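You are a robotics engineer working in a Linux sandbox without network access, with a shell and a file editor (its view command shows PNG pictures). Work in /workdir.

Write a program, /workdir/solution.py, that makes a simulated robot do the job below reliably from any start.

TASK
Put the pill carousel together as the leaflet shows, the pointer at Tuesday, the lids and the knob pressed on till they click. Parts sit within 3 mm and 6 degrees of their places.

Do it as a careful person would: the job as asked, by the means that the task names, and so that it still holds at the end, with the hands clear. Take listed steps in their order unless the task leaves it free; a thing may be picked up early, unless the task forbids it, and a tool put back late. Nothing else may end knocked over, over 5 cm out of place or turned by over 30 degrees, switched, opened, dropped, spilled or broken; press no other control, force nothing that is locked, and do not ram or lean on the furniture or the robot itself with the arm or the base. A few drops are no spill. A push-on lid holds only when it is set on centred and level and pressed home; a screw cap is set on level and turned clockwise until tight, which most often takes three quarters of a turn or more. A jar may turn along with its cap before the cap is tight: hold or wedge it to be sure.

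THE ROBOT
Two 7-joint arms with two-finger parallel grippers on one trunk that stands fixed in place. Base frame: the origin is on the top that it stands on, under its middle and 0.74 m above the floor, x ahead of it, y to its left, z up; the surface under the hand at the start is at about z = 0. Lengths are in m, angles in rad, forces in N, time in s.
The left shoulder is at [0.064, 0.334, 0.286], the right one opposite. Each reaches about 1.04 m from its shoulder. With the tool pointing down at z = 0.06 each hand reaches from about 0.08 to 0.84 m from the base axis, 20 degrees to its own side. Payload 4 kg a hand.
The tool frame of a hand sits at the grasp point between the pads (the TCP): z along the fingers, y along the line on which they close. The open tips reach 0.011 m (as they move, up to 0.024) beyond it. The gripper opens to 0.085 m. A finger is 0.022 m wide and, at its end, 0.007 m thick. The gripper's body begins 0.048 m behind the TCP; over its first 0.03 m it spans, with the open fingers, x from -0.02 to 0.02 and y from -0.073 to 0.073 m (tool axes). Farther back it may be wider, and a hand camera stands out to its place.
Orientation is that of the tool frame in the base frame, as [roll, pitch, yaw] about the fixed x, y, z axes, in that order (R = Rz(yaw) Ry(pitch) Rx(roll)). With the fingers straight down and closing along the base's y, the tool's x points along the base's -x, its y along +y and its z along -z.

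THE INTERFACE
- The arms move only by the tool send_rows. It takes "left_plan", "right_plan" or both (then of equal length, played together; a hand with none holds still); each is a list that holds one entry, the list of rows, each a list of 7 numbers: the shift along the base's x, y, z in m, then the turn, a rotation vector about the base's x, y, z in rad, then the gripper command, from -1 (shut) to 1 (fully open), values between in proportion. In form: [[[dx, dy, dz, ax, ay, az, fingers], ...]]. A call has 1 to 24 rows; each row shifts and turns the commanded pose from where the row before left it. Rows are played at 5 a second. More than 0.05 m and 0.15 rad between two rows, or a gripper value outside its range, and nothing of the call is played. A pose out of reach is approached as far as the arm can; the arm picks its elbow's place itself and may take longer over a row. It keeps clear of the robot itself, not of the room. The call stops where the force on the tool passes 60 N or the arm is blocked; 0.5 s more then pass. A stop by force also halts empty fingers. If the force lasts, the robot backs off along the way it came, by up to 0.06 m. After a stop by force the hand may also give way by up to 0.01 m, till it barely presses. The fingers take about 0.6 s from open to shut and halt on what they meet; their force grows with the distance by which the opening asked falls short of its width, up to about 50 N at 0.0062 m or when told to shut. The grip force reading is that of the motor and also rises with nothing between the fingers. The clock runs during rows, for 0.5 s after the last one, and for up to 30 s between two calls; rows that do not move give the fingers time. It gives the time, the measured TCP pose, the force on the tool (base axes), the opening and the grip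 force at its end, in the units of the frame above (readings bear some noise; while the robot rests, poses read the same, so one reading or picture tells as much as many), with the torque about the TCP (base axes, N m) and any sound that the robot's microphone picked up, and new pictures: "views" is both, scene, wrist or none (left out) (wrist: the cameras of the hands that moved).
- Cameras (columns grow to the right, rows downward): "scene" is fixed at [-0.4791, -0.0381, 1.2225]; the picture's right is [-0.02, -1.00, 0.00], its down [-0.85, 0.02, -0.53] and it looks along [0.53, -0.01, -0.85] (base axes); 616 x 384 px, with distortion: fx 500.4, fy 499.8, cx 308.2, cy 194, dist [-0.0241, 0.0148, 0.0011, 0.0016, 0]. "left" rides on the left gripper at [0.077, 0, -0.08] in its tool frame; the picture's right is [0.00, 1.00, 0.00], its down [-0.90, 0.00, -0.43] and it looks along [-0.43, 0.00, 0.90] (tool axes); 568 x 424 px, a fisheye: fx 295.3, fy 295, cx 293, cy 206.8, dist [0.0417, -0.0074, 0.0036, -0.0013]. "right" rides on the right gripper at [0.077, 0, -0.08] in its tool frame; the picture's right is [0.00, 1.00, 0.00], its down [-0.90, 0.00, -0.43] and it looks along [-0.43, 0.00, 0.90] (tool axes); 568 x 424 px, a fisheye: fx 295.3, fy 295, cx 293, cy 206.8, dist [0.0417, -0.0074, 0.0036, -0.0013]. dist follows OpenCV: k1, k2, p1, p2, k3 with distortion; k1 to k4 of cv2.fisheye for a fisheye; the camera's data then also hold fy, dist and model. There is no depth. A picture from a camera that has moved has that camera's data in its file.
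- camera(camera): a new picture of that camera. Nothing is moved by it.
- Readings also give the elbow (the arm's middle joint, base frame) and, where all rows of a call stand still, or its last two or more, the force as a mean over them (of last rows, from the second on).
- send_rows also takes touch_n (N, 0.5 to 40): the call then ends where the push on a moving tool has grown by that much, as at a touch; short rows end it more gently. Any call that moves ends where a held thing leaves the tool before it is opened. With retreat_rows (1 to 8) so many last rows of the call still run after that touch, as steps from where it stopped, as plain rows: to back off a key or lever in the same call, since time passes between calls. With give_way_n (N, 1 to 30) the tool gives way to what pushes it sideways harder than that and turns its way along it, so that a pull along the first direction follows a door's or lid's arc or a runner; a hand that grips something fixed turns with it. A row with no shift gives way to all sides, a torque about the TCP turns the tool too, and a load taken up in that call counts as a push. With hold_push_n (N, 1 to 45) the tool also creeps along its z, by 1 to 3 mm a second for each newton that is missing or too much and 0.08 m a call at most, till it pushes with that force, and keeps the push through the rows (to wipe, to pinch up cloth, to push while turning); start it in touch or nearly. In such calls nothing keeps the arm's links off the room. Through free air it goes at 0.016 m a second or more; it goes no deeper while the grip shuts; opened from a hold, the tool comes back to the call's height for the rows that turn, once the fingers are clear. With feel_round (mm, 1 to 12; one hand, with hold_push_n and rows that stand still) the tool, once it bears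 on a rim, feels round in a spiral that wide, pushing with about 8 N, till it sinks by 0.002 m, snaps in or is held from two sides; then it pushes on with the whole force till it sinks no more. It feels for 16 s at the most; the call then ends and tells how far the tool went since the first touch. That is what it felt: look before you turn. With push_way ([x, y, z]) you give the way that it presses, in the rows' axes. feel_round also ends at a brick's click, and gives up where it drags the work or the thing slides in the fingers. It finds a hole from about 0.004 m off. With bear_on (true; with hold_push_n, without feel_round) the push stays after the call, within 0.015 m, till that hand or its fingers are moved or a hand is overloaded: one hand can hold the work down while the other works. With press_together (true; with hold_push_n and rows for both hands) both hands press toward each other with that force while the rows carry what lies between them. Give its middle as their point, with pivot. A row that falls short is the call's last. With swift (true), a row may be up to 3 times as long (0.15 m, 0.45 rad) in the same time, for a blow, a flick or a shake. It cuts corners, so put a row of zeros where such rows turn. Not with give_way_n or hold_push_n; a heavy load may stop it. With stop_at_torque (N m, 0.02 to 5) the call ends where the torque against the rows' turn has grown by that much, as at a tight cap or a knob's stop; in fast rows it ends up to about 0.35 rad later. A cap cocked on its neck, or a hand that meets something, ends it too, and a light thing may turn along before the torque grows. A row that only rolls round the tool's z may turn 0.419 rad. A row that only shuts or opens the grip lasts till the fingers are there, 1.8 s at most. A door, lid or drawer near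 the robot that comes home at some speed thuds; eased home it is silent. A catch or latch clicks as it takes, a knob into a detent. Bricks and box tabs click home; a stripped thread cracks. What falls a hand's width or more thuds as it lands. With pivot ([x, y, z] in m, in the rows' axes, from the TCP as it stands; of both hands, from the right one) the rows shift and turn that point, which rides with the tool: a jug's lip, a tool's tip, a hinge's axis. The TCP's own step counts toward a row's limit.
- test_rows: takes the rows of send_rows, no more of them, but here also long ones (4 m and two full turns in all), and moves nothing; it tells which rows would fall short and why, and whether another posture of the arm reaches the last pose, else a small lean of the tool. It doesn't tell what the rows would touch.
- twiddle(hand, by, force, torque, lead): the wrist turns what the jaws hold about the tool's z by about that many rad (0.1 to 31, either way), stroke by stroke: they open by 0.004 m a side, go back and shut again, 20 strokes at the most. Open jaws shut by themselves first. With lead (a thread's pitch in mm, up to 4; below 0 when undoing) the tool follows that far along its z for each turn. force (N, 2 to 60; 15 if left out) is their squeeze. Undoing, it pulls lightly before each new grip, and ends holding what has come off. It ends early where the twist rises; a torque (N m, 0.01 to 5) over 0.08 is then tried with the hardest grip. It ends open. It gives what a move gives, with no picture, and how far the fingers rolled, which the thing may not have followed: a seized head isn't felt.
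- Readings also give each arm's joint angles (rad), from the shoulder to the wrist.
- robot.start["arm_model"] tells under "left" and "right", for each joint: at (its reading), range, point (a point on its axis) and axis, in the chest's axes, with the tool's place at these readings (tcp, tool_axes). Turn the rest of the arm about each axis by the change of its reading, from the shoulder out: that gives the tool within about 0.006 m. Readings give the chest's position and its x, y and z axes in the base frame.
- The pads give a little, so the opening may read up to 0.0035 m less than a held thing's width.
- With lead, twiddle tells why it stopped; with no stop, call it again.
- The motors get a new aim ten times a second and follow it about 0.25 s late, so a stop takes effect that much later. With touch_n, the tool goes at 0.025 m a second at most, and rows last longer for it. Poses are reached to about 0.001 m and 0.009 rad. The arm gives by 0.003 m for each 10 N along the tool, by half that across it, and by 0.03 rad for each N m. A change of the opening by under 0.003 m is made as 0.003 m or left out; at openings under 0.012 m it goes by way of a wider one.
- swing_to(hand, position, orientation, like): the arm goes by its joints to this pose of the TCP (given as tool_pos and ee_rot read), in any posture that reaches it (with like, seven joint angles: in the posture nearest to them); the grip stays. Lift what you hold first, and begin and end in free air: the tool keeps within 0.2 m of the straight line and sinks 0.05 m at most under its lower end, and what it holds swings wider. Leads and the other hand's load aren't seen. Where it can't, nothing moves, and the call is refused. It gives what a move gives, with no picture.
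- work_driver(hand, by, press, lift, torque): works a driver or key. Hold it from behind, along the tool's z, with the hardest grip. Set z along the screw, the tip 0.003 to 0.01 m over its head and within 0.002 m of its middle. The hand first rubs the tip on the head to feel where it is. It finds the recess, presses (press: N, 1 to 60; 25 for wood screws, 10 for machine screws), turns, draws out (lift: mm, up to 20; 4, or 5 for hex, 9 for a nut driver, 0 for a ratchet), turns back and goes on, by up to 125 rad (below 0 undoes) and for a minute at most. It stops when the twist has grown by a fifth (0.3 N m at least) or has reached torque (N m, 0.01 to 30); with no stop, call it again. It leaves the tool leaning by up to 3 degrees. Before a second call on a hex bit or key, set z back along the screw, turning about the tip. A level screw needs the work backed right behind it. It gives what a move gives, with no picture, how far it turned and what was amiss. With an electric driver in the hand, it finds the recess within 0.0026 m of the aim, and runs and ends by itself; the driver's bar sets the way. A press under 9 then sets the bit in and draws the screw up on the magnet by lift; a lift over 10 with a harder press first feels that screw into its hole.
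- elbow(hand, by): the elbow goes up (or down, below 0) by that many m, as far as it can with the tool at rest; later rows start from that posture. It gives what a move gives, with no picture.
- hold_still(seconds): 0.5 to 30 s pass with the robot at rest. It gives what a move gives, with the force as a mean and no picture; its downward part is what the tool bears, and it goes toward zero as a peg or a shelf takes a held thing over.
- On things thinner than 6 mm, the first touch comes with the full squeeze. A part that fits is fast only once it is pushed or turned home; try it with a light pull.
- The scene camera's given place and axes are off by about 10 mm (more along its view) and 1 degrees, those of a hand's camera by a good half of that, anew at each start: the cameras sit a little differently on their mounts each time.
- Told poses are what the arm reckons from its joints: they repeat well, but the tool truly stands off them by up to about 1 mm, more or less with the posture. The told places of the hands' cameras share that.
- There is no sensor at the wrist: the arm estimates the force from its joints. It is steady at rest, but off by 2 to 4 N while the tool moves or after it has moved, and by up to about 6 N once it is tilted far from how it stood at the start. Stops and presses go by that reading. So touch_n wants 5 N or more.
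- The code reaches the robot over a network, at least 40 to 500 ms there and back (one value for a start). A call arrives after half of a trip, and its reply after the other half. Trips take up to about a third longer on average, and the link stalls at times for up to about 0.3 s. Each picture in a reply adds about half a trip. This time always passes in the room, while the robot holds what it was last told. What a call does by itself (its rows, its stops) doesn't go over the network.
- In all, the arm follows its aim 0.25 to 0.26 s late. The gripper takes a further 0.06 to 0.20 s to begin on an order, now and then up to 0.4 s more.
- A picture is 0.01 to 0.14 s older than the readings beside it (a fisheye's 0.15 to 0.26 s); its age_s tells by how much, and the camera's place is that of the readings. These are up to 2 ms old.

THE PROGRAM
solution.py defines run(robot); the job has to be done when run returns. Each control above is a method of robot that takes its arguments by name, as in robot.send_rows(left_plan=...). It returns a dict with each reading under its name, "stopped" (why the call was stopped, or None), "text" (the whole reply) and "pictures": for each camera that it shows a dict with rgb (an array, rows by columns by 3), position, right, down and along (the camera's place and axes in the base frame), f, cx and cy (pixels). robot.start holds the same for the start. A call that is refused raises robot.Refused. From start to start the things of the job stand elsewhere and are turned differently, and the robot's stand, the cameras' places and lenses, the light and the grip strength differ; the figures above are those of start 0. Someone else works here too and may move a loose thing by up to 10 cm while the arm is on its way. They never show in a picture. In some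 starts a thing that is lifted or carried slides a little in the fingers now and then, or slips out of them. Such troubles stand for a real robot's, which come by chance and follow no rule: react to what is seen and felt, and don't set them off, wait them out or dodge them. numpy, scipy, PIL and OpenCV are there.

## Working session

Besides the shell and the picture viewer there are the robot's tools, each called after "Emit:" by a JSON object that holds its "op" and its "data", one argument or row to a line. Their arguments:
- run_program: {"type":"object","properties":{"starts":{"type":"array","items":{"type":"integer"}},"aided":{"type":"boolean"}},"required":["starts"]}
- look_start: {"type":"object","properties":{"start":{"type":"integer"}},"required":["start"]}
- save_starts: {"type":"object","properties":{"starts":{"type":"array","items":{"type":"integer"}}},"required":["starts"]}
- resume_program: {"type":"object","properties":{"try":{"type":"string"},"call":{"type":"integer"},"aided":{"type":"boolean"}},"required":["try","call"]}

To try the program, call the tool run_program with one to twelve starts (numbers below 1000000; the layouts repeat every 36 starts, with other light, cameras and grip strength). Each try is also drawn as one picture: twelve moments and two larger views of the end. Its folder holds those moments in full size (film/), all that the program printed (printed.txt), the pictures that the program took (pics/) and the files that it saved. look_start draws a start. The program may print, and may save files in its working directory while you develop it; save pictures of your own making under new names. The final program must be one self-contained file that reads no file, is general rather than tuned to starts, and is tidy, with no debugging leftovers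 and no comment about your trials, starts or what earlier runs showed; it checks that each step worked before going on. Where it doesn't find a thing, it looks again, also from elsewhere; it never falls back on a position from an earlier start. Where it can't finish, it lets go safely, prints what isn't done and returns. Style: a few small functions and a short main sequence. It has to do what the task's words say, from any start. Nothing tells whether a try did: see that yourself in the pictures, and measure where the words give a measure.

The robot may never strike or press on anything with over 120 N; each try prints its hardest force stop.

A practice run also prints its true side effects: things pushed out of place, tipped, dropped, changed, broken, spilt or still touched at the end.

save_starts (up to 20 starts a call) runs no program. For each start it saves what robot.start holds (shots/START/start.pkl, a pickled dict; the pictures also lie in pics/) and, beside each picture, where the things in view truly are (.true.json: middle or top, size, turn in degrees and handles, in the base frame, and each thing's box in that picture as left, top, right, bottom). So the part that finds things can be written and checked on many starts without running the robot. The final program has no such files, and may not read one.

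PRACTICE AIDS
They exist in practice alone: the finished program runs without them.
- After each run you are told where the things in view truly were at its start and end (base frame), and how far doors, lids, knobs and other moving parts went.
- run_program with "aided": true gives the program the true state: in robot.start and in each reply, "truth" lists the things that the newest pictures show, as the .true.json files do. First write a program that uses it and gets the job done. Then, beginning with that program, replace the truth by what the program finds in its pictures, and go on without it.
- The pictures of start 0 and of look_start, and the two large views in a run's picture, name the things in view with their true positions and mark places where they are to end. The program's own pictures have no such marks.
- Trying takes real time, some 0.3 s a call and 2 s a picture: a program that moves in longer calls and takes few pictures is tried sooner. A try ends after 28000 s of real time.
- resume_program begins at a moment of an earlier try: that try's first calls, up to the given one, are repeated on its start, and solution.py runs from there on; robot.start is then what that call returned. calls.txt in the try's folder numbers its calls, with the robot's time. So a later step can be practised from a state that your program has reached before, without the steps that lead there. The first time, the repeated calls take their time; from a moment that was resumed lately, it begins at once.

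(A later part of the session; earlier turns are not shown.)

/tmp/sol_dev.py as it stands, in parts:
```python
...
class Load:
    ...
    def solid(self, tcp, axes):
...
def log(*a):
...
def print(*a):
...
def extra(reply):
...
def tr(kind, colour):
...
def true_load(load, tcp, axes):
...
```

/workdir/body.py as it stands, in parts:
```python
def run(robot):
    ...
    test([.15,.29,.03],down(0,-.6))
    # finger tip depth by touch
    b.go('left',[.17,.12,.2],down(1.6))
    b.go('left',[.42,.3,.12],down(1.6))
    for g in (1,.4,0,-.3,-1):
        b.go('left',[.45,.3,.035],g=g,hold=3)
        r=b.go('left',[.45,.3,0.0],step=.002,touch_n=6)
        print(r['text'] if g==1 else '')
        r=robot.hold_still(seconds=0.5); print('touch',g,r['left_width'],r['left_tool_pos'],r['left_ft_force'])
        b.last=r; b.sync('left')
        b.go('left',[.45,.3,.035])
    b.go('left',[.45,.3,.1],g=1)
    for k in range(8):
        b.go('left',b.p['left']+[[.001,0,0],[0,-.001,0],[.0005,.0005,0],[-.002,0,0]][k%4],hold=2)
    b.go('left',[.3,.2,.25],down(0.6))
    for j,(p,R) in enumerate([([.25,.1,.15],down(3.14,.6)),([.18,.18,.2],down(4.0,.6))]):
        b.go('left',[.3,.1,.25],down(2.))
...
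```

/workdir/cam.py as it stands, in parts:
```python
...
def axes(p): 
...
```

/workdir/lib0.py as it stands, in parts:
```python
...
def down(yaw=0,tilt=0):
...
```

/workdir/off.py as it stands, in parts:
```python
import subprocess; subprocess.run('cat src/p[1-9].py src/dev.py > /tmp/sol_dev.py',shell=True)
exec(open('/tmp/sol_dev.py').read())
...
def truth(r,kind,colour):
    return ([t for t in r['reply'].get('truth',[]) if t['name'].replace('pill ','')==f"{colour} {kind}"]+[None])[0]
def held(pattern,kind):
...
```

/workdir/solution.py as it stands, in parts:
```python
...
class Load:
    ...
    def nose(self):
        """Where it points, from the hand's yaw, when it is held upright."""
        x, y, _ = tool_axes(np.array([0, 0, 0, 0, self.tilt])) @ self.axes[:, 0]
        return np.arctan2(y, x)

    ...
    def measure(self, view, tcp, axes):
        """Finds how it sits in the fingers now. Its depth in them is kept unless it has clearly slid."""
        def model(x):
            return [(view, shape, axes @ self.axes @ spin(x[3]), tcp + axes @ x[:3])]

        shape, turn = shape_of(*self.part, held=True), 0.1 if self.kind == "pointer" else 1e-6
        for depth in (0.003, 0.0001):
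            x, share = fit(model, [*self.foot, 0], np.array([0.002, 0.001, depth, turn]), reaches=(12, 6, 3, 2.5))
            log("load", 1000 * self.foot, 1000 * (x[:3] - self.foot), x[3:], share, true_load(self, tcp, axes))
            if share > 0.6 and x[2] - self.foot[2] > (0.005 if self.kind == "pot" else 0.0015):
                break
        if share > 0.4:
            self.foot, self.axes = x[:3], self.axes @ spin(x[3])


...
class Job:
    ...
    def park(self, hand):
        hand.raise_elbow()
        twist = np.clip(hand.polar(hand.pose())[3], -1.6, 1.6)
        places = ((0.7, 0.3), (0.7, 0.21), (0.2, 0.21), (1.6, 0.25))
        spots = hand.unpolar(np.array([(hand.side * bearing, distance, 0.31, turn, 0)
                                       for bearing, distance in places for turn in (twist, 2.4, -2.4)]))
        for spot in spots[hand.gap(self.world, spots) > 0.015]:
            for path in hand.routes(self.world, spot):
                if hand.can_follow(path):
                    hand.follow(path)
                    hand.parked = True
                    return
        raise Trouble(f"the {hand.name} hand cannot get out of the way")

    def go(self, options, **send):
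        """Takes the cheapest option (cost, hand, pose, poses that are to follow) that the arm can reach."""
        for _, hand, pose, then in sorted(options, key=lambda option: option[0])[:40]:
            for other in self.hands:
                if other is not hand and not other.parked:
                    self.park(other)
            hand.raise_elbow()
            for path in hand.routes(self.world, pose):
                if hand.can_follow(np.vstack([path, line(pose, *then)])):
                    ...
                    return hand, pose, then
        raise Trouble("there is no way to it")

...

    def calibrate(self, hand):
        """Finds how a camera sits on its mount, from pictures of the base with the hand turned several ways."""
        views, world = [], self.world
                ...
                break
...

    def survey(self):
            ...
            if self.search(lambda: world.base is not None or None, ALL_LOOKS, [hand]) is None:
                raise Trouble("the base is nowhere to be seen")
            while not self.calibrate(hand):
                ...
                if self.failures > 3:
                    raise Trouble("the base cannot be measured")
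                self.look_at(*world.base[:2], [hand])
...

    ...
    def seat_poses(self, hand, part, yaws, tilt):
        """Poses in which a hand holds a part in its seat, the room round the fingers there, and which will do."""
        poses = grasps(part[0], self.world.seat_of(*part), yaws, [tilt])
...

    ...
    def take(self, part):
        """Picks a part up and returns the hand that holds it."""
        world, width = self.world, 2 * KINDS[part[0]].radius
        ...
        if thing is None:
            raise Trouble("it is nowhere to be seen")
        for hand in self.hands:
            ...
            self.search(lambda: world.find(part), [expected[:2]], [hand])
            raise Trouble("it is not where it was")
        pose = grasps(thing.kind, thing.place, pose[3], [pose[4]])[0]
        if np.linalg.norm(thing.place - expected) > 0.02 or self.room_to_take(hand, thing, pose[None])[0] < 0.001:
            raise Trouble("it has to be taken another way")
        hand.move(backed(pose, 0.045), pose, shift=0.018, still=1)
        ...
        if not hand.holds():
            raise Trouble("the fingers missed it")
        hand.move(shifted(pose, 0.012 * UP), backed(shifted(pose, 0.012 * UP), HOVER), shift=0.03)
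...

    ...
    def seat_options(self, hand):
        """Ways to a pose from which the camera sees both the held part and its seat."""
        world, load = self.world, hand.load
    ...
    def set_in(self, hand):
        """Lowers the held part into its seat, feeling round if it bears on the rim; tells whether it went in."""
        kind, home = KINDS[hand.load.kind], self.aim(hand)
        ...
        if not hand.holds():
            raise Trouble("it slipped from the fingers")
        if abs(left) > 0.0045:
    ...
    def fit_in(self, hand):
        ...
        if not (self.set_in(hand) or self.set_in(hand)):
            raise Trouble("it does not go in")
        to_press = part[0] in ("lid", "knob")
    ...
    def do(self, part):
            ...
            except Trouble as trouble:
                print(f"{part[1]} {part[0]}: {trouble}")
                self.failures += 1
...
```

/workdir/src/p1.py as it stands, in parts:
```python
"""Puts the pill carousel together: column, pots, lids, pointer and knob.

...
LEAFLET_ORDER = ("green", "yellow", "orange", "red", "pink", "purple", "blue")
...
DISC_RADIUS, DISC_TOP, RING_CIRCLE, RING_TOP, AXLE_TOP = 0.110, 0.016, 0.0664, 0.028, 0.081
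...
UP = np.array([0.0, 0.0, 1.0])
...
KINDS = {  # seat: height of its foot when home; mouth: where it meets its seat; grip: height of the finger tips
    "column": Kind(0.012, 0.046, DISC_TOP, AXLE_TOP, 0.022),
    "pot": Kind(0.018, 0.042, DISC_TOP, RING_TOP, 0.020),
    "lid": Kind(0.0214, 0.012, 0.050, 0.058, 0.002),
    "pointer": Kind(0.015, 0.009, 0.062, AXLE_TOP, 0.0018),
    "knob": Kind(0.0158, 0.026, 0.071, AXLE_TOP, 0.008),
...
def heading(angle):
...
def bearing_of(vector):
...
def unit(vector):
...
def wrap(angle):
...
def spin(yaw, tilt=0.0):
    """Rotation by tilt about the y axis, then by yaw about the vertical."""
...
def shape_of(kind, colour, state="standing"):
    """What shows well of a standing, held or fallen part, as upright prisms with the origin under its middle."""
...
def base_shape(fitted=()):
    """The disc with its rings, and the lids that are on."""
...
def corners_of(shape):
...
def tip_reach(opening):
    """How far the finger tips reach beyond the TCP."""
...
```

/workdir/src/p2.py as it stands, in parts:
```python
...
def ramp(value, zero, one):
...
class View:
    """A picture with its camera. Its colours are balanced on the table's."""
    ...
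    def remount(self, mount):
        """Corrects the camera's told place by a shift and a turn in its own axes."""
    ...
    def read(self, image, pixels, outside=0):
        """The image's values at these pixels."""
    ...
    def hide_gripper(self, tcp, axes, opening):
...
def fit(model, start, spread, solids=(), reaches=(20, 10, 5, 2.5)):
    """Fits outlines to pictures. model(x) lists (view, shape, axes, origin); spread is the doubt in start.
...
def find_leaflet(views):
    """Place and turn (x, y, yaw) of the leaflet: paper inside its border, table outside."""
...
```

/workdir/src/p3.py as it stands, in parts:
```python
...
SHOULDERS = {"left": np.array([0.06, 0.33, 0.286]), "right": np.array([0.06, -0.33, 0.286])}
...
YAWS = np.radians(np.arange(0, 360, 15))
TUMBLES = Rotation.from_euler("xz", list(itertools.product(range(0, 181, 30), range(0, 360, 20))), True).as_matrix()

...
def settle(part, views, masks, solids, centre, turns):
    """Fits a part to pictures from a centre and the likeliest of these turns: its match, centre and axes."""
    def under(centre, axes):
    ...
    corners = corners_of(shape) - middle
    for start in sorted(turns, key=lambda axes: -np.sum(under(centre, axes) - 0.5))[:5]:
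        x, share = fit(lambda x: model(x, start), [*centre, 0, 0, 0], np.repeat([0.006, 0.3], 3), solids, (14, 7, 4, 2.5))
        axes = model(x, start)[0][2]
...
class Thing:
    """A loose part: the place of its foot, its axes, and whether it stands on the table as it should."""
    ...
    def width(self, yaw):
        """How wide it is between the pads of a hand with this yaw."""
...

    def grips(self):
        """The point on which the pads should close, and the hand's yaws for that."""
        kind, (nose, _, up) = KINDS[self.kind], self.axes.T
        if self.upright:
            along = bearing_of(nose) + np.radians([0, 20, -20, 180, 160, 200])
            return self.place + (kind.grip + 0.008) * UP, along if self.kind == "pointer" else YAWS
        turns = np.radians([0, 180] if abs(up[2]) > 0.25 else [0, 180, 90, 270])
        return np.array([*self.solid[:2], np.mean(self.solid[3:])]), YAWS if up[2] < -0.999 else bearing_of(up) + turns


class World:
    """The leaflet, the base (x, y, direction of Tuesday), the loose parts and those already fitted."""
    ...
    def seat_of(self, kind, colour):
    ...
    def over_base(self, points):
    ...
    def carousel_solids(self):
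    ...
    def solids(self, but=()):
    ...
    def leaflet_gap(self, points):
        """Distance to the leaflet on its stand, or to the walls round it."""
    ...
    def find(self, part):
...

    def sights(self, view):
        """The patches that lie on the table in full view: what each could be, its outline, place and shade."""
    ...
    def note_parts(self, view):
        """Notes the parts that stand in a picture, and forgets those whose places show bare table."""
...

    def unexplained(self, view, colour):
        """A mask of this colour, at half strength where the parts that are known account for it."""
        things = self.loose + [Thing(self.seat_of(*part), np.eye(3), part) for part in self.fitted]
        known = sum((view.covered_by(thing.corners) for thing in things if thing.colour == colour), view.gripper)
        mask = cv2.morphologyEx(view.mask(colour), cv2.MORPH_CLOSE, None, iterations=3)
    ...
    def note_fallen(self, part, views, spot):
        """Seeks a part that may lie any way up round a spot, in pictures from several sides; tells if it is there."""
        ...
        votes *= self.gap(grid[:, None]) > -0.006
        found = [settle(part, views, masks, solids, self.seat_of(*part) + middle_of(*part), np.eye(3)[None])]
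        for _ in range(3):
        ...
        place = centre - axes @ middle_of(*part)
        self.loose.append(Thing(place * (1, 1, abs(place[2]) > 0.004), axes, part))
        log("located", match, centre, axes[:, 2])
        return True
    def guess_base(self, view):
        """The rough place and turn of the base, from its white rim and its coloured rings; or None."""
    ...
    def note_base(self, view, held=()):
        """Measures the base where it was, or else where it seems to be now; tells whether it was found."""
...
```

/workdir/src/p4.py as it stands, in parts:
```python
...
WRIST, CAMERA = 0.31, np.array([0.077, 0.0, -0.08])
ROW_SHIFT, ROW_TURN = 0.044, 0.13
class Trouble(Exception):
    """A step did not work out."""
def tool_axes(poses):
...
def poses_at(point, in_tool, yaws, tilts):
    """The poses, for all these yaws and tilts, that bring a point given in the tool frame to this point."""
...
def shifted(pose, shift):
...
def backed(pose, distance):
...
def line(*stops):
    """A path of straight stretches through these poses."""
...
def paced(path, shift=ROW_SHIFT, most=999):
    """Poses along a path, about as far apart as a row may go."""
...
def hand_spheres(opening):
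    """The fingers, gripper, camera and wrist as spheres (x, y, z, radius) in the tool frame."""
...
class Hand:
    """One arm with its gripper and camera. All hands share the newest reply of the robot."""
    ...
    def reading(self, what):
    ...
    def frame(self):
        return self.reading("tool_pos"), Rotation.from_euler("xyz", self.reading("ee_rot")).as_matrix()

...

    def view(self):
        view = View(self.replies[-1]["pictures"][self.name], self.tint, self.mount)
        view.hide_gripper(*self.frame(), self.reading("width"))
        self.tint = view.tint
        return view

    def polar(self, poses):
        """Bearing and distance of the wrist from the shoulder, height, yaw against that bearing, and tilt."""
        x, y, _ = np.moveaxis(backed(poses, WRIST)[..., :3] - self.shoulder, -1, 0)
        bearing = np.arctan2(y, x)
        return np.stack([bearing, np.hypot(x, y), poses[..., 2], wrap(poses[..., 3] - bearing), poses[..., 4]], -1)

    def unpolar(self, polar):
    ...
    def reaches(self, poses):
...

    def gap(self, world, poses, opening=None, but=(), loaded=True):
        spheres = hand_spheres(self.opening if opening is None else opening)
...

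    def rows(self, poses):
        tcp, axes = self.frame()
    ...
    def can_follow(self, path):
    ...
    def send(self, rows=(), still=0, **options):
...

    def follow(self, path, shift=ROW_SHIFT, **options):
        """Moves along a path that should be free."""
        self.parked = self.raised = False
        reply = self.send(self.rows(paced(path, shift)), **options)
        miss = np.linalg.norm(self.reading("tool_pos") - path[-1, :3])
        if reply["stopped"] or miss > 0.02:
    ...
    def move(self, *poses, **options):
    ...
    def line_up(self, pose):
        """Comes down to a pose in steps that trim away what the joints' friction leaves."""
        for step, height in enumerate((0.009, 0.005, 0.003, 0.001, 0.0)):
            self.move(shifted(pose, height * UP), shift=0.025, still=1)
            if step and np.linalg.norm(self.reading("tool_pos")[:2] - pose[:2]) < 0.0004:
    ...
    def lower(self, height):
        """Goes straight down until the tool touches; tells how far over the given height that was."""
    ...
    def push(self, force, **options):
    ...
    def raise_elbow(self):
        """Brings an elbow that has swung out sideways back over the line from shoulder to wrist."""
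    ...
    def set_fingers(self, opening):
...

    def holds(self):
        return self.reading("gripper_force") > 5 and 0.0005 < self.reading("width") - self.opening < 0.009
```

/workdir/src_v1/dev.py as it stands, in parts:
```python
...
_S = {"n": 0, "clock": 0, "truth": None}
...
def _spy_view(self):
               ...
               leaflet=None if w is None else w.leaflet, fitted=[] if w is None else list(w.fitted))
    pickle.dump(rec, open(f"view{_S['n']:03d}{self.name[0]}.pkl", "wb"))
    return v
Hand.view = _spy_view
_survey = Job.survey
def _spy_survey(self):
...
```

```bash
cd /workdir && python3 - <<'EOF'
import re
s=open('src/p3.py').read()
old=s[s.index('    def grips(self):'):s.index('class World:')]
new='''    def grips(self):
        """The points on which the pads may close, each with the hand's yaws for that."""
        (nose, _, up), middle = self.axes.T, np.array([*self.solid[:2], np.mean(self.solid[3:])])
        if self.upright:
            along = bearing_of(nose) + np.radians([0, 20, -20, 180, 160, 200])
            return [(self.place + (KINDS[self.kind].grip + 0.008) * UP, along if self.kind == "pointer" else YAWS)]
        sides = [bearing_of(up) + np.radians([turn, turn + 180]) for turn in ((0, 90) if abs(up[2]) < 0.25 else (0,))]
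        return list(itertools.product((middle, middle + 0.004 * UP), [YAWS] if up[2] < -0.999 else sides))


'''
s=s.replace(old,new)
s=s.replace('''    def sights(self, view):''','''    def forget(self, part):
        self.loose = [thing for thing in self.loose if thing.part != part]

    def seated(self, part):
        return Thing(self.seat_of(*part), spin(self.base[2]), part)

    def is_home(self, thing):
        off, turn = thing.place - self.seat_of(*thing.part), wrap(bearing_of(thing.axes[:, 0]) - self.base[2])
        return thing.upright and np.hypot(*off[:2]) < 0.003 and abs(off[2]) < 0.005 and (thing.kind != "pointer" or abs(turn) < 0.06)

    def sights(self, view):''')
s=s.replace('''    def unexplained(self, view, colour):''','''    def strays(self, part, view):
        """The places of patches that could be this part and are no other that is known."""
        mask = self.unexplained(view, part[1])
        return [spot for parts, patch, spot, _ in self.sights(view) if part in parts
                and np.mean(mask[cv2.fillConvexPoly(np.zeros_like(view.gripper), np.int32(patch), 1) > 0] == 1) > 0.3]

    def unexplained(self, view, colour):''')
s=s.replace('''        things = self.loose + [Thing(self.seat_of(*part), np.eye(3), part) for part in self.fitted]
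''','''        things = [thing for thing in self.loose if thing is self.find(thing.part)] + [*map(self.seated, self.fitted)]
''')
s=s.replace('''        self.loose.append(Thing(place * (1, 1, abs(place[2]) > 0.004), axes, part))
''','''        levels = np.array([0, DISC_TOP, RING_TOP, KINDS[part[0]].seat, 0.058, 0.062])
        if axes[2, 2] > 0.999 and abs(levels - place[2]).min() < 0.005:
            place[2] = levels[abs(levels - place[2]).argmin()]
        self.loose = [thing for thing in self.loose if np.linalg.norm(thing.place - place) > 0.02 or thing.colour != part[1]]
        self.loose.append(Thing(place, axes, part))
''')
open('src/p3.py','w').write(s)

s=open('src/p4.py').read()
old=s[s.index('    def view(self):'):s.index('    def polar(self, poses):')]
new='''    def view(self):
        view = View(self.replies[-1]["pictures"][self.name], self.tint, self.mount)
        view.hide_gripper(*self.frame(), self.reading("width"))
        self.tint = view.tint
        return view

    def look(self):
        self.send(still=2, views="wrist")
        return self.view()

'''
s=s.replace(old,new)
old=s[s.index('    def gap(self, world, poses'):s.index('    def rows(self, poses):')]
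new='''    def elbows(self, poses):
        """Roughly where the elbow is in these poses."""
        bearing, distance, height, twist, tilt = self.polar(poses).T
        ahead = 0.77 * distance - 0.57 * (height + WRIST * np.cos(tilt)) + 0.12
        aside = -0.35 * np.sin(tilt) * np.sin(twist)
        return self.shoulder + ahead[:, None] * heading(bearing) + aside[:, None] * heading(bearing + np.pi / 2) + 0.35 * UP

    def spheres(self, opening=None, loaded=True):
        spheres = hand_spheres(self.opening if opening is None else opening)
        if loaded and self.load is not None:
            spheres = np.vstack([spheres, np.insert(self.load.corners()[::4], 3, 0, axis=1)])
        return spheres

    def gap(self, world, poses, opening=None, but=(), loaded=True):
        """Room round the hand, its load and the elbow in each of these poses."""
        spheres = self.spheres(opening, loaded)
        centres = poses[:, None, :3] + spheres[:, :3] @ tool_axes(poses).transpose(0, 2, 1)
        bulky = spheres[:, 3] > 0.018
        over_table = (centres[:, bulky, 2] - spheres[bulky, 3]).min(1)
        return np.min([world.gap(centres, spheres[:, 3], but), over_table, world.leaflet_gap(self.elbows(poses)) - 0.11], 0)

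    def route(self, goal, height, bulge):
        """A path that rises to a height, swings round the shoulder with a bulge to one side, and comes down."""
        start = self.pose()
        tops = np.array([start, goal])
        tops[:, 2] = np.maximum(tops[:, 2], height)
        first, last = self.polar(tops)
        last_joint = -self.side * self.reading("joint angles")[6]
        first[3] = last_joint + wrap(first[3] - last_joint)
        aside = bulge * np.sin(np.linspace(0, np.pi, 60))[:, None] * heading(bearing_of(goal - start) + np.pi / 2)
        swing = shifted(self.unpolar(np.linspace(first, last, 60)), aside)
        return np.vstack([line(start, tops[0]), swing, line(tops[1], goal)]), not bulge or self.reaches(swing).all()

    def routes(self, world, goal):
        """The best clear paths to a pose: low ones, and with a load those that skirt the carousel."""
        def cost(path):
            steps = np.linalg.norm(np.diff(path[:, :3], axis=0), axis=1)
            return steps.sum() + 4 * path[:, 2].max() + (4 * steps[world.over_base(path[1:])].sum() if self.load else 0)

        ends = np.array([self.pose(), goal])
        needed = min(0.012, self.gap(world, ends).min() - 0.003)
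        heights = np.unique(np.maximum((0, 0.11, 0.135, 0.17, 0.23, 0.34), ends[:, 2].min()))
        ways = itertools.product(heights, (0, 0.07, -0.07, 0.14, -0.14) if self.load else (0,))
        paths = sorted((path for path, fine in (self.route(goal, *way) for way in ways) if fine), key=cost)
        return itertools.islice((path for path in paths if self.gap(world, path).min() > needed), 4)

'''
s=s.replace(old,new)
s=s.replace('''    def follow(self, path, shift=ROW_SHIFT, **options):
        """Moves along a path that should be free."""
        self.parked = self.raised = False
        reply = self.send(self.rows(paced(path, shift)), **options)
''','''    def follow(self, path, shift=ROW_SHIFT, **options):
        """Moves along a path that should be free, gently if there is a load."""
        self.parked = self.raised = False
        reply = self.send(self.rows(paced(path, min(shift, 0.025) if self.load else shift)), **options)
''')
s=s.replace('''    def holds(self):''','''    def grip(self, width):
        for squeeze in (0.004, 0.008):
            self.set_fingers(max(width - squeeze, 0))
            if self.holds():
                break

    def let_go(self, back):
        self.set_fingers(max(self.opening, self.reading("width") - 0.003) + 0.012)
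        self.load = None
        self.move(backed(self.pose(), back), shift=0.03)

    def holds(self):''')
s=s.replace('self.move(shifted(pose, height * UP), shift=0.025, still=1)','self.move(shifted(pose, height * UP), still=1)')
open('src/p4.py','w').write(s)
EOF
cat > src/p5.py <<'EOF'


# ------------------------------------------------------------------ the job

FIRST_LOOKS = {"left": [(0.42, 0.36), (0.18, 0.2)], "right": [(0.42, -0.3), (0.16, -0.17)]}
MORE_LOOKS = [(0.3, 0.03), (0.2, 0.5), (0.5, 0.5), (0.02, 0.17), (0.42, 0.03), (0.2, -0.5), (0.45, -0.5), (0.62, -0.3),
              (0.02, -0.17), (-0.1, -0.05), (-0.1, 0.05), (0.6, 0.33), (0.0, 0.48), (0.0, -0.48)]
ALL_LOOKS = MORE_LOOKS + FIRST_LOOKS["left"] + FIRST_LOOKS["right"]
STEPS = ([("column", "grey")] + [(kind, day) for kind in ("pot", "lid") for day in LEAFLET_ORDER]
         + [("pointer", "black"), ("knob", "white")])
TILTS, PUT_DOWN_TILTS = (0, 0.3, -0.3, 0.55, -0.55, 0.8, 1.05, 1.3), (-0.55, 1.05)
HOVER, CARRY_HEIGHTS = 0.07, (0.058, 0.074, 0.096)

Option = namedtuple("Option", "cost hand pose then")  # then: the poses that are to follow


class Load:
    """A part in the fingers, with its foot and axes in the tool frame; exact if it was taken upright."""

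    def __init__(self, thing, tcp, axes):
        self.part = self.kind, self.colour = thing.part
        self.exact, self.foot, self.axes = thing.upright, (thing.place - tcp) @ axes, axes.T @ thing.axes
        across = self.corners()[:, 1]
        self.foot[1] = 0 if self.exact else self.foot[1] - (across.min() + across.max()) / 2
        self.tilt = upright_tilt(self.axes[:, 2])

    def corners(self):
        return self.foot + corners_of(shape_of(*self.part, "fallen")) @ self.axes.T

    def nose(self):
        """Where it points, from the hand's yaw, when it is held upright."""
        return bearing_of(tool_axes(np.array([0, 0, 0, 0, self.tilt])) @ self.axes[:, 0])

    def thing(self, tcp, axes):
        return Thing(tcp + axes @ self.foot, axes @ self.axes, self.part)

    def measure(self, view, tcp, axes):
        """Finds how it sits in the fingers now. Its depth in them is kept unless it has clearly slid."""
        def model(x):
            return [(view, shape, axes @ self.axes @ spin(x[3]), tcp + axes @ x[:3])]

        shape, turn = shape_of(*self.part, "held"), 0.1 if self.kind == "pointer" else 1e-6
        for depth in (0.003, 0.0001):
            x, share = fit(model, [*self.foot, 0], np.array([0.002, 0.001, depth, turn]), reaches=(12, 6, 3, 2.5))
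            log("load", 1000 * self.foot, 1000 * (x[:3] - self.foot), x[3:], share, true_load(self, tcp, axes))
            if share > 0.6 and x[2] - self.foot[2] > (0.005 if self.kind == "pot" else 0.0015):
                break
        self.exact = share > 0.3
        if self.exact:
            self.foot, self.axes = x[:3], self.axes @ spin(x[3])
        return self.exact


def upright_tilt(up):
    """The hand's tilt at which a held part is upright, from the part's z axis in the tool frame."""
    return np.arctan2(up[..., 0], -up[..., 2])


def lean_left(thing, poses):
    """How far from upright a part that is taken in these poses can be put down again."""
    up = thing.axes[:, 2] @ tool_axes(poses)
    beyond = upright_tilt(up) - np.clip(upright_tilt(up), *PUT_DOWN_TILTS)
    return np.arccos(np.clip(np.cos(beyond) * np.hypot(up[:, 0], up[:, 2]), -1, 1))


def grasps(thing, point, yaws, tilt):
    """Poses in which the pads pinch a part at a point, or higher if the tips need that to stay over its foot."""
    height = max(point[2], thing.solid[3] + 0.002 + 0.011 * abs(np.sin(tilt)) + 0.008 * np.cos(tilt))
    return poses_at(np.array([*point[:2], height]), (tip_reach(thing.width(yaws[0])) - 0.008) * UP, yaws, tilt)


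def opening_for(thing, yaw):
    return min(thing.width(yaw) + (0.01 if thing.solid[3] > 0.008 else 0.016), 0.085)


class Job:
    def __init__(self, robot):
        self.robot, self.replies = robot, [robot.start]
        self.hands = [Hand(name, robot, self.replies) for name in SHOULDERS]
        self.views = [hand.view() for hand in self.hands] + [View(robot.start["pictures"]["scene"])]
        self.world = World(find_leaflet(self.views))
        self.failures, self.dice, self.last_place = 0, np.random.default_rng(0), None

    # ---- getting about

    def park(self, hand):
        hand.raise_elbow()
        twist = np.clip(hand.polar(hand.pose())[3], -1.6, 1.6)
        places = ((0.7, 0.3), (0.7, 0.21), (0.2, 0.21), (1.6, 0.25))
        spots = hand.unpolar(np.array([(hand.side * bearing, distance, 0.31, turn, 0)
                                       for bearing, distance in places for turn in (twist, 2.4, -2.4)]))
        for spot in spots[hand.gap(self.world, spots) > 0.015]:
            for path in hand.routes(self.world, spot):
                if hand.can_follow(path):
                    hand.follow(path)
                    hand.parked = True
                    return
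        raise Trouble(f"the {hand.name} hand cannot get out of the way")

    def go(self, options):
        """Moves to the cheapest of these options that the arm can reach, and returns it."""
        for option in sorted(options, key=lambda option: option.cost)[:40]:
            hand = option.hand
            for other in self.hands:
                if other is not hand and not other.parked:
                    self.park(other)
            hand.raise_elbow()
            for path in hand.routes(self.world, option.pose):
                if hand.can_follow(np.vstack([path, line(option.pose, *option.then)])):
                    log("go", hand.name, option.cost, option.pose, path[:, 2].max())
                    hand.follow(path)
                    return option
        raise Trouble("there is no way to it")

    def effort(self, hand, poses):
        """A cost for the way to these poses and for awkward postures there; varied after failures."""
        now, there = hand.polar(hand.pose()), hand.polar(poses)
        stretch = np.linalg.norm(backed(poses, WRIST)[:, :3] - hand.shoulder, axis=1)
        awkward = 0.5 * ramp(abs(there[:, 3]), 2.2, 2.8) + 0.4 * ramp(stretch, 0.3, 0.262) + 0.6 * ramp(stretch, 0.55, 0.69)
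        awkward += 1.5 * (np.sin(there[:, 3]) * np.sin(there[:, 4])) ** 2
        variety = np.clip(self.failures - 1, 0, 2) * self.dice.random(len(poses))
        return 0.1 * abs(there - now)[:, [0, 3]].sum(1) + 0.2 * hand.parked + awkward + variety

    def options(self, hand, poses, costs, room):
        """Options for those of the poses that a hand reaches with this much room."""
        fine = hand.reaches(poses) & (hand.gap(self.world, poses) > room)
        return [Option(cost, hand, pose, []) for cost, pose in zip(costs[fine], poses[fine])]

    # ---- looking

    def picture_of(self, spot, hands=None, distance=0.38, unlike=()):
        """Takes a picture of what lies round a spot: from above, or from another side than some earlier views."""
        spot, options = np.array([*spot[:2], 0.01]), []
        poses = poses_at(spot, CAMERA + distance * np.array([-0.2, 0, 0.98]), YAWS, (0.2, 0, 0.45, -0.25, -0.5, 0.8))
        eyes = poses[:, :3] + tool_axes(poses) @ CAMERA
        cost = 2.0 * (self.world.gap(np.linspace(spot, eyes, 20, axis=1)[:, 4:]) < 0.005)
        apart = [np.linalg.norm(unit(eyes - spot) - unit(view.eye - spot), axis=1) for view in unlike]
        cost += -5 * np.min(apart, 0) if unlike else 2 * abs(poses[:, 4] - 0.2)
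        for hand in hands or self.hands:
            options += self.options(hand, poses, cost + self.effort(hand, poses), 0.02)
        return self.go(options).hand.look()

    def look_at(self, spot, hands=None):
        view = self.picture_of(spot, hands)
        if self.world.base is None or self.world.over_base(np.array(spot)):
            self.world.note_base(view)
        self.world.note_parts(view)
        self.views.append(view)

    def search(self, found, spots, hands=None):
        for spot in spots:
            if found():
                break
            with contextlib.suppress(Trouble):
                self.look_at(spot, hands)
        return found()

    def calibrate(self, hand):
        """Finds how a camera sits on its mount, from pictures of the base with the hand turned several ways."""
        views, world = [], self.world
        way = 1 if hand.polar(hand.pose())[3] < 0 else -1
        for twist, aim in 2 * [(-2.2, (0.04, 0.04, 0.19)), (-0.75, (0.0, -0.035, 0.125)),
                               (0.75, (0.03, 0.035, 0.125)), (2.2, (0.01, -0.04, 0.19))]:
            poses = np.vstack([poses_at(np.array([*world.base[:2], up]), aim, YAWS, 0.0) for up in (0, 0.05, 0.11)])
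            self.go(self.options(hand, poses, 2 * abs(hand.polar(poses)[:, 3] - way * twist) + 8 * poses[:, 2], 0.015))
            views.append(hand.look())
            guess = world.guess_base(views[-1])
            if guess is not None and np.linalg.norm(guess[:2] - world.base[:2]) > 0.025:
                world.base, views = guess, views[-1:]
            if len(views) == 4:
                break
        shape = base_shape()
        x, share = fit(lambda x: [(copy.copy(v).remount(x[:6]), shape, spin(x[8]), x[6:] * (1, 1, 0)) for v in views],
                       [*hand.mount, *world.base], np.array([0.005] * 3 + [0.008] * 3 + [0.01, 0.01, 0.1]),
                       world.carousel_solids(), (24, 12, 6, 3, 2.5))
        log("calibrate", hand.name, x, share, tr("base", "carousel"))
        if share > 0.7:
            hand.mount, world.base = x[:6], x[6:]
        return share > 0.7

    def survey(self):
        """Finds the base, calibrates both cameras on it and notes where the parts are."""
        world = self.world
        for hand in self.hands:
            if not self.search(lambda: world.base is not None, ALL_LOOKS, [hand]):
                raise Trouble("the base is nowhere to be seen")
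            while not self.calibrate(hand):
                self.failures += 1
                if self.failures > 3:
                    raise Trouble("the base cannot be measured")
                self.look_at(world.base[:2], [hand])
            world.loose = [] if hand is self.hands[0] else world.loose
            self.search(lambda: False, FIRST_LOOKS[hand.name], [hand])
        self.search(lambda: all(map(world.find, STEPS)), MORE_LOOKS)
        world.leaflet = find_leaflet(self.views)

    def locate(self, part, spot):
        """Looks for a part round a spot from four sides, and again if it lies far from there; None if it is not there."""
        for _ in range(2):
            views = []
            self.world.forget(part)
            for _ in range(4):
                with contextlib.suppress(Trouble):
                    views.append(self.picture_of(spot, distance=0.24, unlike=views))
            if views and self.world.over_base(spot):
                self.world.note_base(views[0])
            dump("locate", self, part, spot, len(views))
            if len(views) < 2 or not self.world.note_fallen(part, views, spot):
                return None
            thing = self.world.find(part)
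            if np.linalg.norm(thing.place[:2] - spot[:2]) < 0.06:
                break
            spot = thing.place
        return thing

    def seek(self, part):
        """Finds a part that may lie any way up, beginning where it was last known."""
        near = self.last_place[:2]
        for spot in [near, *sorted(ALL_LOOKS, key=lambda spot: np.linalg.norm(spot - near))]:
            with contextlib.suppress(Trouble):
                for place in self.world.strays(part, self.picture_of(spot)) + [near] * (spot is near):
                    if thing := self.locate(part, place):
                        return thing
        raise Trouble("it is nowhere to be seen")

    # ---- taking

    def seat_poses(self, hand, part, yaws, tilt):
        """Poses in which a hand holds a part in its seat, the room round the fingers there, and which will do."""
        seated = self.world.seated(part)
        poses = grasps(seated, seated.grips()[0][0], yaws, tilt)
        but = [thing for thing in self.world.loose if thing.part == part]
        gap = hand.gap(self.world, poses, seated.width(0) + 0.008, but, loaded=False)
        return poses, gap, hand.reaches(poses) & (gap > 0.001) & (abs(tilt) < 0.6)

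    def grasp_options(self, thing, hands, tilts):
        """Ways to take a part: best with room to spare, and so that it can go straight to its seat or be stood up."""
        options, turn = [], self.world.base[2] - bearing_of(thing.axes[:, 0])
        for (point, yaws), hand, tilt in itertools.product(thing.grips(), hands, tilts):
            poses, opening = grasps(thing, point, yaws, tilt), opening_for(thing, yaws[0])
            gap = np.min([hand.gap(self.world, backed(poses, d), opening, [thing]) for d in (0, 0.02, 0.045, HOVER)], 0)
            cost = self.effort(hand, poses) + 3 * ramp(gap, 0.012, 0.0) + 2 * abs(tilt) + 20 * point[2]
            if not thing.upright:
                cost += 5 * lean_left(thing, poses)
            elif thing.kind == "pointer":
                cost += 2.0 * ~self.seat_poses(hand, thing.part, yaws + turn, tilt)[2]
            else:
                cost += 2.0 * ~self.seat_poses(hand, thing.part, yaws, tilt)[2].any()
            fine = hand.reaches(poses) & (gap > 0.002)
            options += [Option(c, hand, backed(pose, HOVER), [pose]) for c, pose in zip(cost[fine], poses[fine])]
        return options

    def approach(self, thing):
        """Brings a hand over a part and measures the part from there; returns the hand and its pose for the grasp."""
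        def distance(option):
            return np.linalg.norm(option.pose[:3] - hover[:3]) + 0.05 * abs(wrap(option.pose[3] - hover[3]))

        world, self.last_place = self.world, thing.place
        _, hand, hover, _ = self.go(self.grasp_options(thing, self.hands, TILTS))
        hand.opening = opening_for(thing, hover[3])
        view = hand.look()
        world.note_parts(view)
        if thing is not world.find(thing.part) or not thing.measure(view, world.solids([thing])):
            world.forget(thing.part)
            if not (thing.fallen or self.failures):
                self.look_at(self.last_place, [hand])
            raise Trouble("it is not where it was")
        option = min(self.grasp_options(thing, [hand], [hover[4]]), key=distance, default=None)
        if option is None or distance(option) > 0.02:
            raise Trouble("it has to be taken another way")
        return hand, option.then[0]

    def take(self, thing):
        """Picks a part up and returns the hand that holds it."""
        hand, pose = self.approach(thing)
        hand.opening = opening_for(thing, pose[3])
        hand.move(backed(pose, 0.045), shift=0.018)
        feeling = {"touch_n": 10} if thing.fallen else {}
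        hand.send(hand.rows(paced(line(hand.pose(), pose), 0.018)), still=1, **feeling)
        hand.grip(thing.width(pose[3]))
        log("width", hand.reading("width"), hand.opening, hand.reading("gripper_force"), 1000 * (hand.reading("tool_pos") - pose[:3]))
        hand.load, hand.clicked = Load(thing, *hand.frame()), False
        self.world.forget(thing.part)
        if not hand.holds():
            raise Trouble("the fingers missed it")
        self.lift(hand)
        return hand

    def lift(self, hand):
        """Lifts the held part clear of all round it: straight up if there is room, else back along the fingers."""
        pose = hand.pose()
        height = CARRY_HEIGHTS[-1 if self.world.over_base(pose) else 0]
        top = shifted(pose, max(height - hand.load.thing(*hand.frame()).solid[3], 0.002) * UP)
        gaps, clear = hand.gap(self.world, line(pose, top), loaded=False), shifted(pose, 0.012 * UP)
        hand.move(*([top] if gaps.min() > min(gaps[0], 0.004) - 0.002 else [clear, backed(clear, HOVER)]))

    def set_aside(self, hand):
        """Puts the held part down, as upright as can be, on a free spot from which it can be taken to its seat."""
        world, load, options = self.world, hand.load, []
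        tilt = load.tilt if load.exact else np.clip(load.tilt, *PUT_DOWN_TILTS)
        spheres = hand.spheres()
        height = max(1.25 * spheres[:, 3] - spheres[:, :3] @ tool_axes(np.array([0, 0, 0, 0, tilt]))[2])
        fitters = [other for other in self.hands if self.seat_poses(other, load.part, YAWS, 0.0)[2].any()]
        for x, y in itertools.product(np.arange(0.12, 0.5, 0.03), np.arange(-0.36, 0.37, 0.03)):
            spot = np.array([x, y, 0])
            room, upright = world.gap(spot[None] + 0.01 * UP), poses_at(spot + 0.01 * UP, 0 * UP, YAWS, 0.0)
            if room > 0.045 and any(other.reaches(upright).sum() > 8 for other in fitters or self.hands):
                poses = poses_at(spot, load.foot, YAWS[::2], tilt)
                poses[:, 2] = height
                cost = self.effort(hand, poses) + 2 * ramp(room, 0.09, 0.04) + np.linalg.norm(spot - hand.pose()[:3])
                fine = hand.reaches(poses) & (hand.gap(world, poses, hand.opening + 0.012) > 0.002)
                options += [Option(c, hand, shifted(pose, CARRY_HEIGHTS[0] * UP), [pose])
                            for c, pose in zip(cost[fine], poses[fine])]
        hand.move(shifted(self.go(options).then[0], 0.01 * UP))
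        hand.lower(height)
        thing, held = load.thing(*hand.frame()), hand.holds()
        self.last_place = thing.place
        if load.exact and held:
            world.loose.append(Thing(thing.place * (1, 1, 0), spin(bearing_of(thing.axes[:, 0])), load.part))
        hand.let_go(HOVER)

    def free_hands(self):
        """Gets the hands empty and clear."""
        for hand in self.hands:
            if hand.load is not None and hand.holds():
                self.lift(hand)
                self.set_aside(hand)
            elif hand.load is not None:
                self.last_place = hand.pose()[:3]
                hand.let_go(HOVER)

    # ---- fitting

    def seat_options(self, hand):
        """Ways to a pose from which the camera sees both the held part and its seat."""
        world, load, options = self.world, hand.load, []
        yaws = [world.base[2] - load.nose()] if load.kind == "pointer" else YAWS
        poses, gap, fine = self.seat_poses(hand, load.part, yaws, load.tilt)
        costs = self.effort(hand, poses) + 2 * ramp(gap, 0.014, 0.002)
        for height in CARRY_HEIGHTS:
            above = shifted(poses, (height - KINDS[load.kind].seat) * UP)
            looks = shifted(above, -0.035 * heading(poses[:, 3]))
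            room = np.min([hand.gap(world, at) for at in (looks, (looks + above) / 2, above)], 0)
            good = fine & hand.reaches(looks) & (room > 0.008) & (height > KINDS[load.kind].mouth + 0.013)
            options += [Option(costs[i] + 10 * height, hand, looks[i], [above[i], poses[i]]) for i in np.flatnonzero(good)]
        return options

    def aim(self, hand):
        """Carries the held part next to its seat and returns the pose in which it is home."""
        world, load = self.world, hand.load
        for _ in range(4):
            yaw = self.go(self.seat_options(hand)).pose[3]
            view, expected = hand.look(), world.base
            if not (hand.holds() and load.measure(view, *hand.frame())):
                raise Trouble("it has slipped in the fingers")
            if not world.note_base(view, [load.thing(*hand.frame()).solid]):
                self.look_at(world.base[:2], [hand])
            elif np.linalg.norm(world.base[:2] - expected[:2]) < 0.01:
                yaw = world.base[2] - load.nose() if load.kind == "pointer" else yaw
                return poses_at(world.seat_of(*load.part), load.foot, yaw, load.tilt)[0]
        raise Trouble("the base cannot be measured")

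    def set_in(self, hand):
        """Lowers the held part into its seat, feeling round if it bears on the rim; tells whether it went in."""
        kind, home = KINDS[hand.load.kind], self.aim(hand)
        hand.move(shifted(home, (hand.pose()[2] - home[2]) * UP))
        hand.line_up(shifted(home, (kind.mouth - kind.seat + 0.004) * UP))
        left = hand.lower(home[2])
        log("touch", 1000 * (hand.reading("tool_pos") - home[:3]), hand.reading("ft_force"))
        if left > 0.0045 and hand.holds():
            left = hand.push(12, feel_round=3) - home[2]
            log("feel", 1000 * (hand.reading("tool_pos") - home[:3]), hand.reading("ft_force"), extra(self.replies[-1]))
        if not hand.holds():
            raise Trouble("it slipped from the fingers")
        if abs(left) > 0.0045:
            self.lift(hand)
        return abs(left) <= 0.0045

    def fit_in(self, hand):
        """Sets the held part in and lets go. What has no click to tell that it is home is checked in a picture."""
        world, part = self.world, hand.load.part
        if not (self.set_in(hand) or self.set_in(hand)):
            raise Trouble("it does not go in")
        thing, self.last_place = world.seated(part), world.seat_of(*part)
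        hand.let_go(0.025 if part[0] in CLICKING else HOVER)
        if part[0] not in CLICKING:
            view = hand.look()
            world.note_base(view, [thing.solid])
            thing = world.seated(part)
            if not (thing.measure(view, world.solids()) and world.is_home(thing)):
                raise Trouble("it does not sit right")
        world.loose.append(thing)

    def press(self, thing):
        """Presses on a lid or the knob with the shut finger tips until it clicks; tells whether it has."""
        if any(hand.clicked for hand in self.hands):
            return True
        poses = poses_at(thing.place + (KINDS[thing.kind].height + 0.014) * UP, tip_reach(0) * UP, YAWS, (0.0, 0.3))
        _, hand, pose, _ = self.go([option for hand in self.hands for option in
                                    self.options(hand, poses, self.effort(hand, poses) + 5 * poses[:, 4], 0.004)])
        hand.set_fingers(0.0)
        left = hand.lower(pose[2] - 0.014)
        log("top", 1000 * left)
        for force in (24, 35, 45):
            if not hand.clicked:
                z = hand.push(force)
                log("press", force, 1000 * (z - pose[2] + 0.014), hand.reading("ft_force"), hand.clicked)
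        hand.move(shifted(pose, 0.025 * UP))
        return hand.clicked

    def do(self, part):
        """Does whatever a part needs next, until it is in place."""
        world = self.world
        self.failures, self.last_place = 0, world.seat_of(*part)
        for hand in self.hands:
            hand.clicked = False
        for _ in range(14):
            try:
                self.free_hands()
                thing = world.find(part) or self.seek(part)
                if world.is_home(thing) and (part[0] not in CLICKING or self.press(thing)):
                    world.forget(part)
                    world.fitted.append(part)
                    return
                hand = self.take(thing)
                if hand.load.exact and self.seat_options(hand):
                    self.fit_in(hand)
            except (Trouble, self.robot.Refused) as trouble:
                print(f"{part[1]} {part[0]}: {trouble}")
                self.failures += 1
        raise Trouble(f"the {part[1]} {part[0]} could not be fitted")

    def finish(self):
        """Puts down what is still held and takes both hands away."""
        with contextlib.suppress(Trouble, self.robot.Refused):
            self.free_hands()
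        for hand in self.hands:
            with contextlib.suppress(Trouble, self.robot.Refused):
                if hand.load is not None:
                    hand.lower(0.0)
                    hand.let_go(HOVER)
                if not hand.parked:
                    self.park(hand)


def run(robot):
    job = Job(robot)
    try:
        job.survey()
        for part in STEPS:
            log("=====", *part)
            job.do(part)
    except (Trouble, robot.Refused) as trouble:
        left = [f"{colour} {kind}" for kind, colour in STEPS if (kind, colour) not in job.world.fitted]
        print(f"Stopped: {trouble}. Not fitted: {', '.join(left)}.")
    job.finish()
EOF
sed -i 's/^ARROW = /CLICKING = ("lid", "knob")\nARROW = /' src/p1.py; tail -5 src/p4.py; grep -h "load" runs/010_*/printed.txt | grep -o "\] [01]\.[0-9]* " | sort | head -5; ls runs/010_start1 | head -3; cat sumlog.py
```

```text
        self.load = None
        self.move(backed(self.pose(), back), shift=0.03)

    def holds(self):
        return self.reading("gripper_force") > 5 and 0.0005 < self.reading("width") - self.opening < 0.009
] 0.566 
] 0.619 
] 0.6329 
] 0.6329 
] 0.6389 
calls.txt
film
film.png
import sys,re
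for run in sys.argv[1:]:
    print('##',run)
    for l in open(run+'/log.txt'):
        l=re.sub(r' +',' ',l.rstrip())
        if re.search(r'\] (go|base|lined up|top|width|seat|press 24 .*True)',l) or "heard: snap" in l: continue
        l=re.sub(r'(\d\.\d\d?)\d+(?=[ \]])',lambda m:m.group(0) if 'measure' in l or 'calib' in l else m.group(1),l)
        print(l[:200])
```

```bash
cd /workdir && python3 - <<'EOF'
s=open('src/p5.py').read()
s=s.replace('''        height = CARRY_HEIGHTS[-1 if self.world.over_base(pose) else 0]
''','''        height = carry_heights(hand.load.kind)[-1 if self.world.over_base(pose) else 0]
''')
s=s.replace('''HOVER, CARRY_HEIGHTS = 0.07, (0.058, 0.074, 0.096)''','''HOVER = 0.07''')
s=s.replace('''def opening_for(thing, yaw):''','''def carry_heights(kind):
    return [height for height in (0.058, 0.074, 0.096) if height > KINDS[kind].mouth + 0.013]


def opening_for(thing, yaw):''')
s=s.replace('''        for height in CARRY_HEIGHTS:''','''        for height in carry_heights(load.kind):''')
s=s.replace(''' & (room > 0.008) & (height > KINDS[load.kind].mouth + 0.013)''',''' & (room > 0.008)''')
s=s.replace('''shifted(pose, CARRY_HEIGHTS[0] * UP)''','''shifted(pose, 0.058 * UP)''')
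open('src/p5.py','w').write(s)
s=open('src/p3.py').read()
s=s.replace('''TUMBLES = Rotation.from_euler("xz", list(itertools.product(range(0, 181, 30), range(0, 360, 20))), True).as_matrix()''',
'''TUMBLES = [Rotation.from_euler("xz", [(tilt, yaw) for yaw in range(first, first + span, 15)], True).as_matrix()
           for tilt, first, span in [(tilt, 0, 360) for tilt in (0, 30, 60, 120, 150, 180)] + [(90, yaw, 60) for yaw in range(0, 360, 60)]]''')
s=s.replace('''    for start in sorted(turns, key=lambda axes: -np.sum(under(centre, axes) - 0.5))[:5]:
''','''    for group in turns:
        start = max(group, key=lambda axes: np.sum(under(centre, axes) - 0.5))
''')
s=s.replace("np.eye(3)[None])]","[[np.eye(3)]])]")
open('src/p3.py','w').write(s)
s=open('src/dev.py').read()
s=s.replace('''_survey = Job.survey''','''def dump(what, job, part, spot, n):
    w = job.world
    pickle.dump(dict(part=part, spot=np.array(spot), views=_S["files"][-n:], base=w.base, leaflet=w.leaflet, fitted=list(w.fitted),
                     loose=[(t.place, t.axes, t.part, t.votes[t.part]) for t in w.loose]), open(f"{what}{_S['n']:04d}.pkl", "wb"))
_survey = Job.survey''')
s=s.replace('''    pickle.dump(rec, open(f"view{_S['n']:03d}{self.name[0]}.pkl", "wb"))''','''    _S.setdefault("files", []).append(f"view{_S['n']:04d}{self.name[0]}.pkl")
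    pickle.dump(rec, open(_S["files"][-1], "wb"))''')
open('src/dev.py','w').write(s)
EOF
time python3 t18.py
```

```text
1 48 column grey [0, np.float64(0.74), np.float64(0.79), np.float64(0.77)] err [-0.  1.  1.] tilt 87 90
1 67 pot green [np.float64(0.17), np.float64(0.93), np.float64(0.92), np.float64(0.93)] err [-0. -0.  0.] tilt 90 90
1 98 pot yellow [np.float64(0.44), np.float64(0.96), np.float64(0.96), np.float64(0.92)] err [ 0. -0.  1.] tilt 93 90
1 117 pot orange [np.float64(0.3), np.float64(0.98), np.float64(0.98), np.float64(0.99)] err [ 1. -0. -0.] tilt 90 90
1 140 pot red [0, np.float64(0.91), np.float64(0.88), np.float64(0.87)] err [0. 1. 1.] tilt 90 90
1 160 pot pink [0, np.float64(0.8), np.float64(0.83), np.float64(0.84)] err [ 0.  1. -0.] tilt 92 90
1 179 pot purple [0, np.float64(0.83), np.float64(0.82), np.float64(0.82)] err [0. 1. 1.] tilt 87 90
1 209 pot blue [np.float64(0.31), np.float64(0.85), np.float64(0.9), np.float64(0.86)] err [ 1.  1. -1.] tilt 93 90
1 255 lid red [0, np.float64(0.65), np.float64(0.62), np.float64(0.56)] NONE None
1 329 knob white [0, np.float64(0.89), np.float64(0.89), np.float64(0.92)] err [ 0.387  0.267 -0.003] tilt 143 None
11 51 column grey [np.float64(0.11), np.float64(0.79), np.float64(0.8), np.float64(0.81)] err [-2.  2.  0.] tilt 82 90
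11 110 pot yellow [0, np.float64(0.17), np.float64(0.03), np.float64(0.93)] err [-1.  2.  1.] tilt 85 90
11 133 pot orange [0, np.float64(0.95), np.float64(0.95), np.float64(0.95)] err [-0.  1. -0.] tilt 91 90
11 151 pot red [np.float64(0.28), np.float64(0.83), np.float64(0.84), np.float64(0.86)] err [-3.  1.  2.] tilt 92 90
11 174 pot pink [np.float64(0.35), np.float64(0.79), np.float64(0.71), np.float64(0.77)] err [-1.  0. -2.] tilt 141 66
11 195 pot purple [0, np.float64(0.82), np.float64(0.83), np.float64(0.83)] err [-0.  1.  1.] tilt 88 90
11 229 pot blue [np.float64(0.31), np.float64(0.82), np.float64(0.84), np.float64(0.81)] err [-3.  1.  0.] tilt 90 90
11 249 lid green [0, np.float64(0.67), np.float64(0.66), np.float64(0.64)] err [-0.  2. 11.] tilt 10 15
11 272 lid yellow [0, np.float64(0.99), np.float64(0.99), np.float64(0.99)] err [-1.  1.  4.] tilt 171 180
11 293 lid orange [0, np.float64(0.92), np.float64(0.92), np.float64(0.92)] err [ 0.413 -0.309  0.007] tilt 155 None
11 388 knob white [np.float64(0.3), np.float64(0.41), np.float64(0.51), np.float64(0.43)] err [ 0.4    0.039 -0.001] tilt 61 None
14 72 pot green [np.float64(0.15), np.float64(0.75), np.float64(0.77), np.float64(0.41)] err [ 1.  1. -2.] tilt 47 53
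14 91 pot yellow [np.float64(0.32), np.float64(0.41), np.float64(0.42), np.float64(0.5)] err [ 2. -4. 12.] tilt 170 90
14 112 pot orange [0, np.float64(0.93), np.float64(0.48), np.float64(0.71)] err [-0.  1. -0.] tilt 95 90
14 130 pot red [0, np.float64(0.88), np.float64(0.85), np.float64(0.9)] err [-0.  1. -1.] tilt 88 90
14 152 pot pink [0, np.float64(0.9), np.float64(0.9), np.float64(0.89)] err [ 0.  1. -0.] tilt 90 90
14 175 pot purple [0, np.float64(0.82), np.float64(0.82), np.float64(0.82)] err [ 1. -0.  0.] tilt 91 90
14 222 lid green [0, np.float64(0.9), np.float64(0.91), np.float64(0.91)] err [ 0.358 -0.334  0.005] tilt 132 None
14 242 lid yellow [0, np.float64(0.97), np.float64(0.99), np.float64(0.97)] err [ 0.381 -0.161  0.016] tilt 146 None
2 72 pot green [0, np.float64(0.93), np.float64(0.93), np.float64(0.92)] err [-1. -1. -0.] tilt 91 90
2 103 pot orange [0, np.float64(0.96), np.float64(0.63), np.float64(0.85)] err [ 0.  0. -0.] tilt 90 90
2 126 pot red [np.float64(0.5), np.float64(0.88), np.float64(0.87), np.float64(0.78)] err [1. 2. 5.] tilt 0 0
2 171 pot blue [np.float64(0.37), np.float64(0.91), np.float64(0.91), np.float64(0.92)] err [ 1. -0.  6.] tilt 0 0
2 210 lid red [0, np.float64(0.89), np.float64(0.92), np.float64(0.92)] err [ 0.175 -0.181  0.007] tilt 173 None
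2 263 lid blue [0, np.float64(0.89), np.float64(0.9), np.float64(0.81)] err [ 0. -1. -0.] tilt 180 180
2 311 knob white [np.float64(0.24), np.float64(0.43), np.float64(0.5), np.float64(0.51)] err [0.373 0.072 0.003] tilt 95 None
20 56 column grey [0, np.float64(0.8), np.float64(0.82), np.float64(0.8)] err [ 1.  1. -2.] tilt 81 90
20 76 pot green [np.float64(0.1), np.float64(0.8), np.float64(0.75), np.float64(0.74)] err [ 0.  1. -1.] tilt 91 90
20 111 pot yellow [np.float64(0.37), np.float64(0.87), np.float64(0.81), np.float64(0.83)] err [ 1.  0. -0.] tilt 0 0
20 134 pot orange [0, np.float64(0.94), np.float64(0.95), np.float64(0.89)] err [ 0.  1. -0.] tilt 90 90
20 155 pot red [np.float64(0.37), np.float64(0.88), np.float64(0.91), np.float64(0.9)] err [-1.  0.  1.] tilt 0 0
20 183 pot pink [np.float64(0.13), np.float64(0.85), np.float64(0.85), np.float64(0.86)] err [ 0.  0. -2.] tilt 180 180
20 202 pot purple [0, np.float64(0.91), np.float64(0.84), np.float64(0.84)] err [-0.  0.  1.] tilt 90 90
20 225 pot blue [np.float64(0.23), np.float64(0.76), np.float64(0.73), np.float64(0.76)] err [ 1.  0. -0.] tilt 0 0
20 248 lid green [0, np.float64(0.87), np.float64(0.87), np.float64(0.86)] err [ 0.423 -0.169  0.   ] tilt 148 None
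20 358 knob white [np.float64(0.21), np.float64(0.52), np.float64(0.51), np.float64(0.37)] err [0.363 0.119 0.025] tilt 97 None
real	3m19.140s
user	3m14.441s
sys	0m3.359s
```

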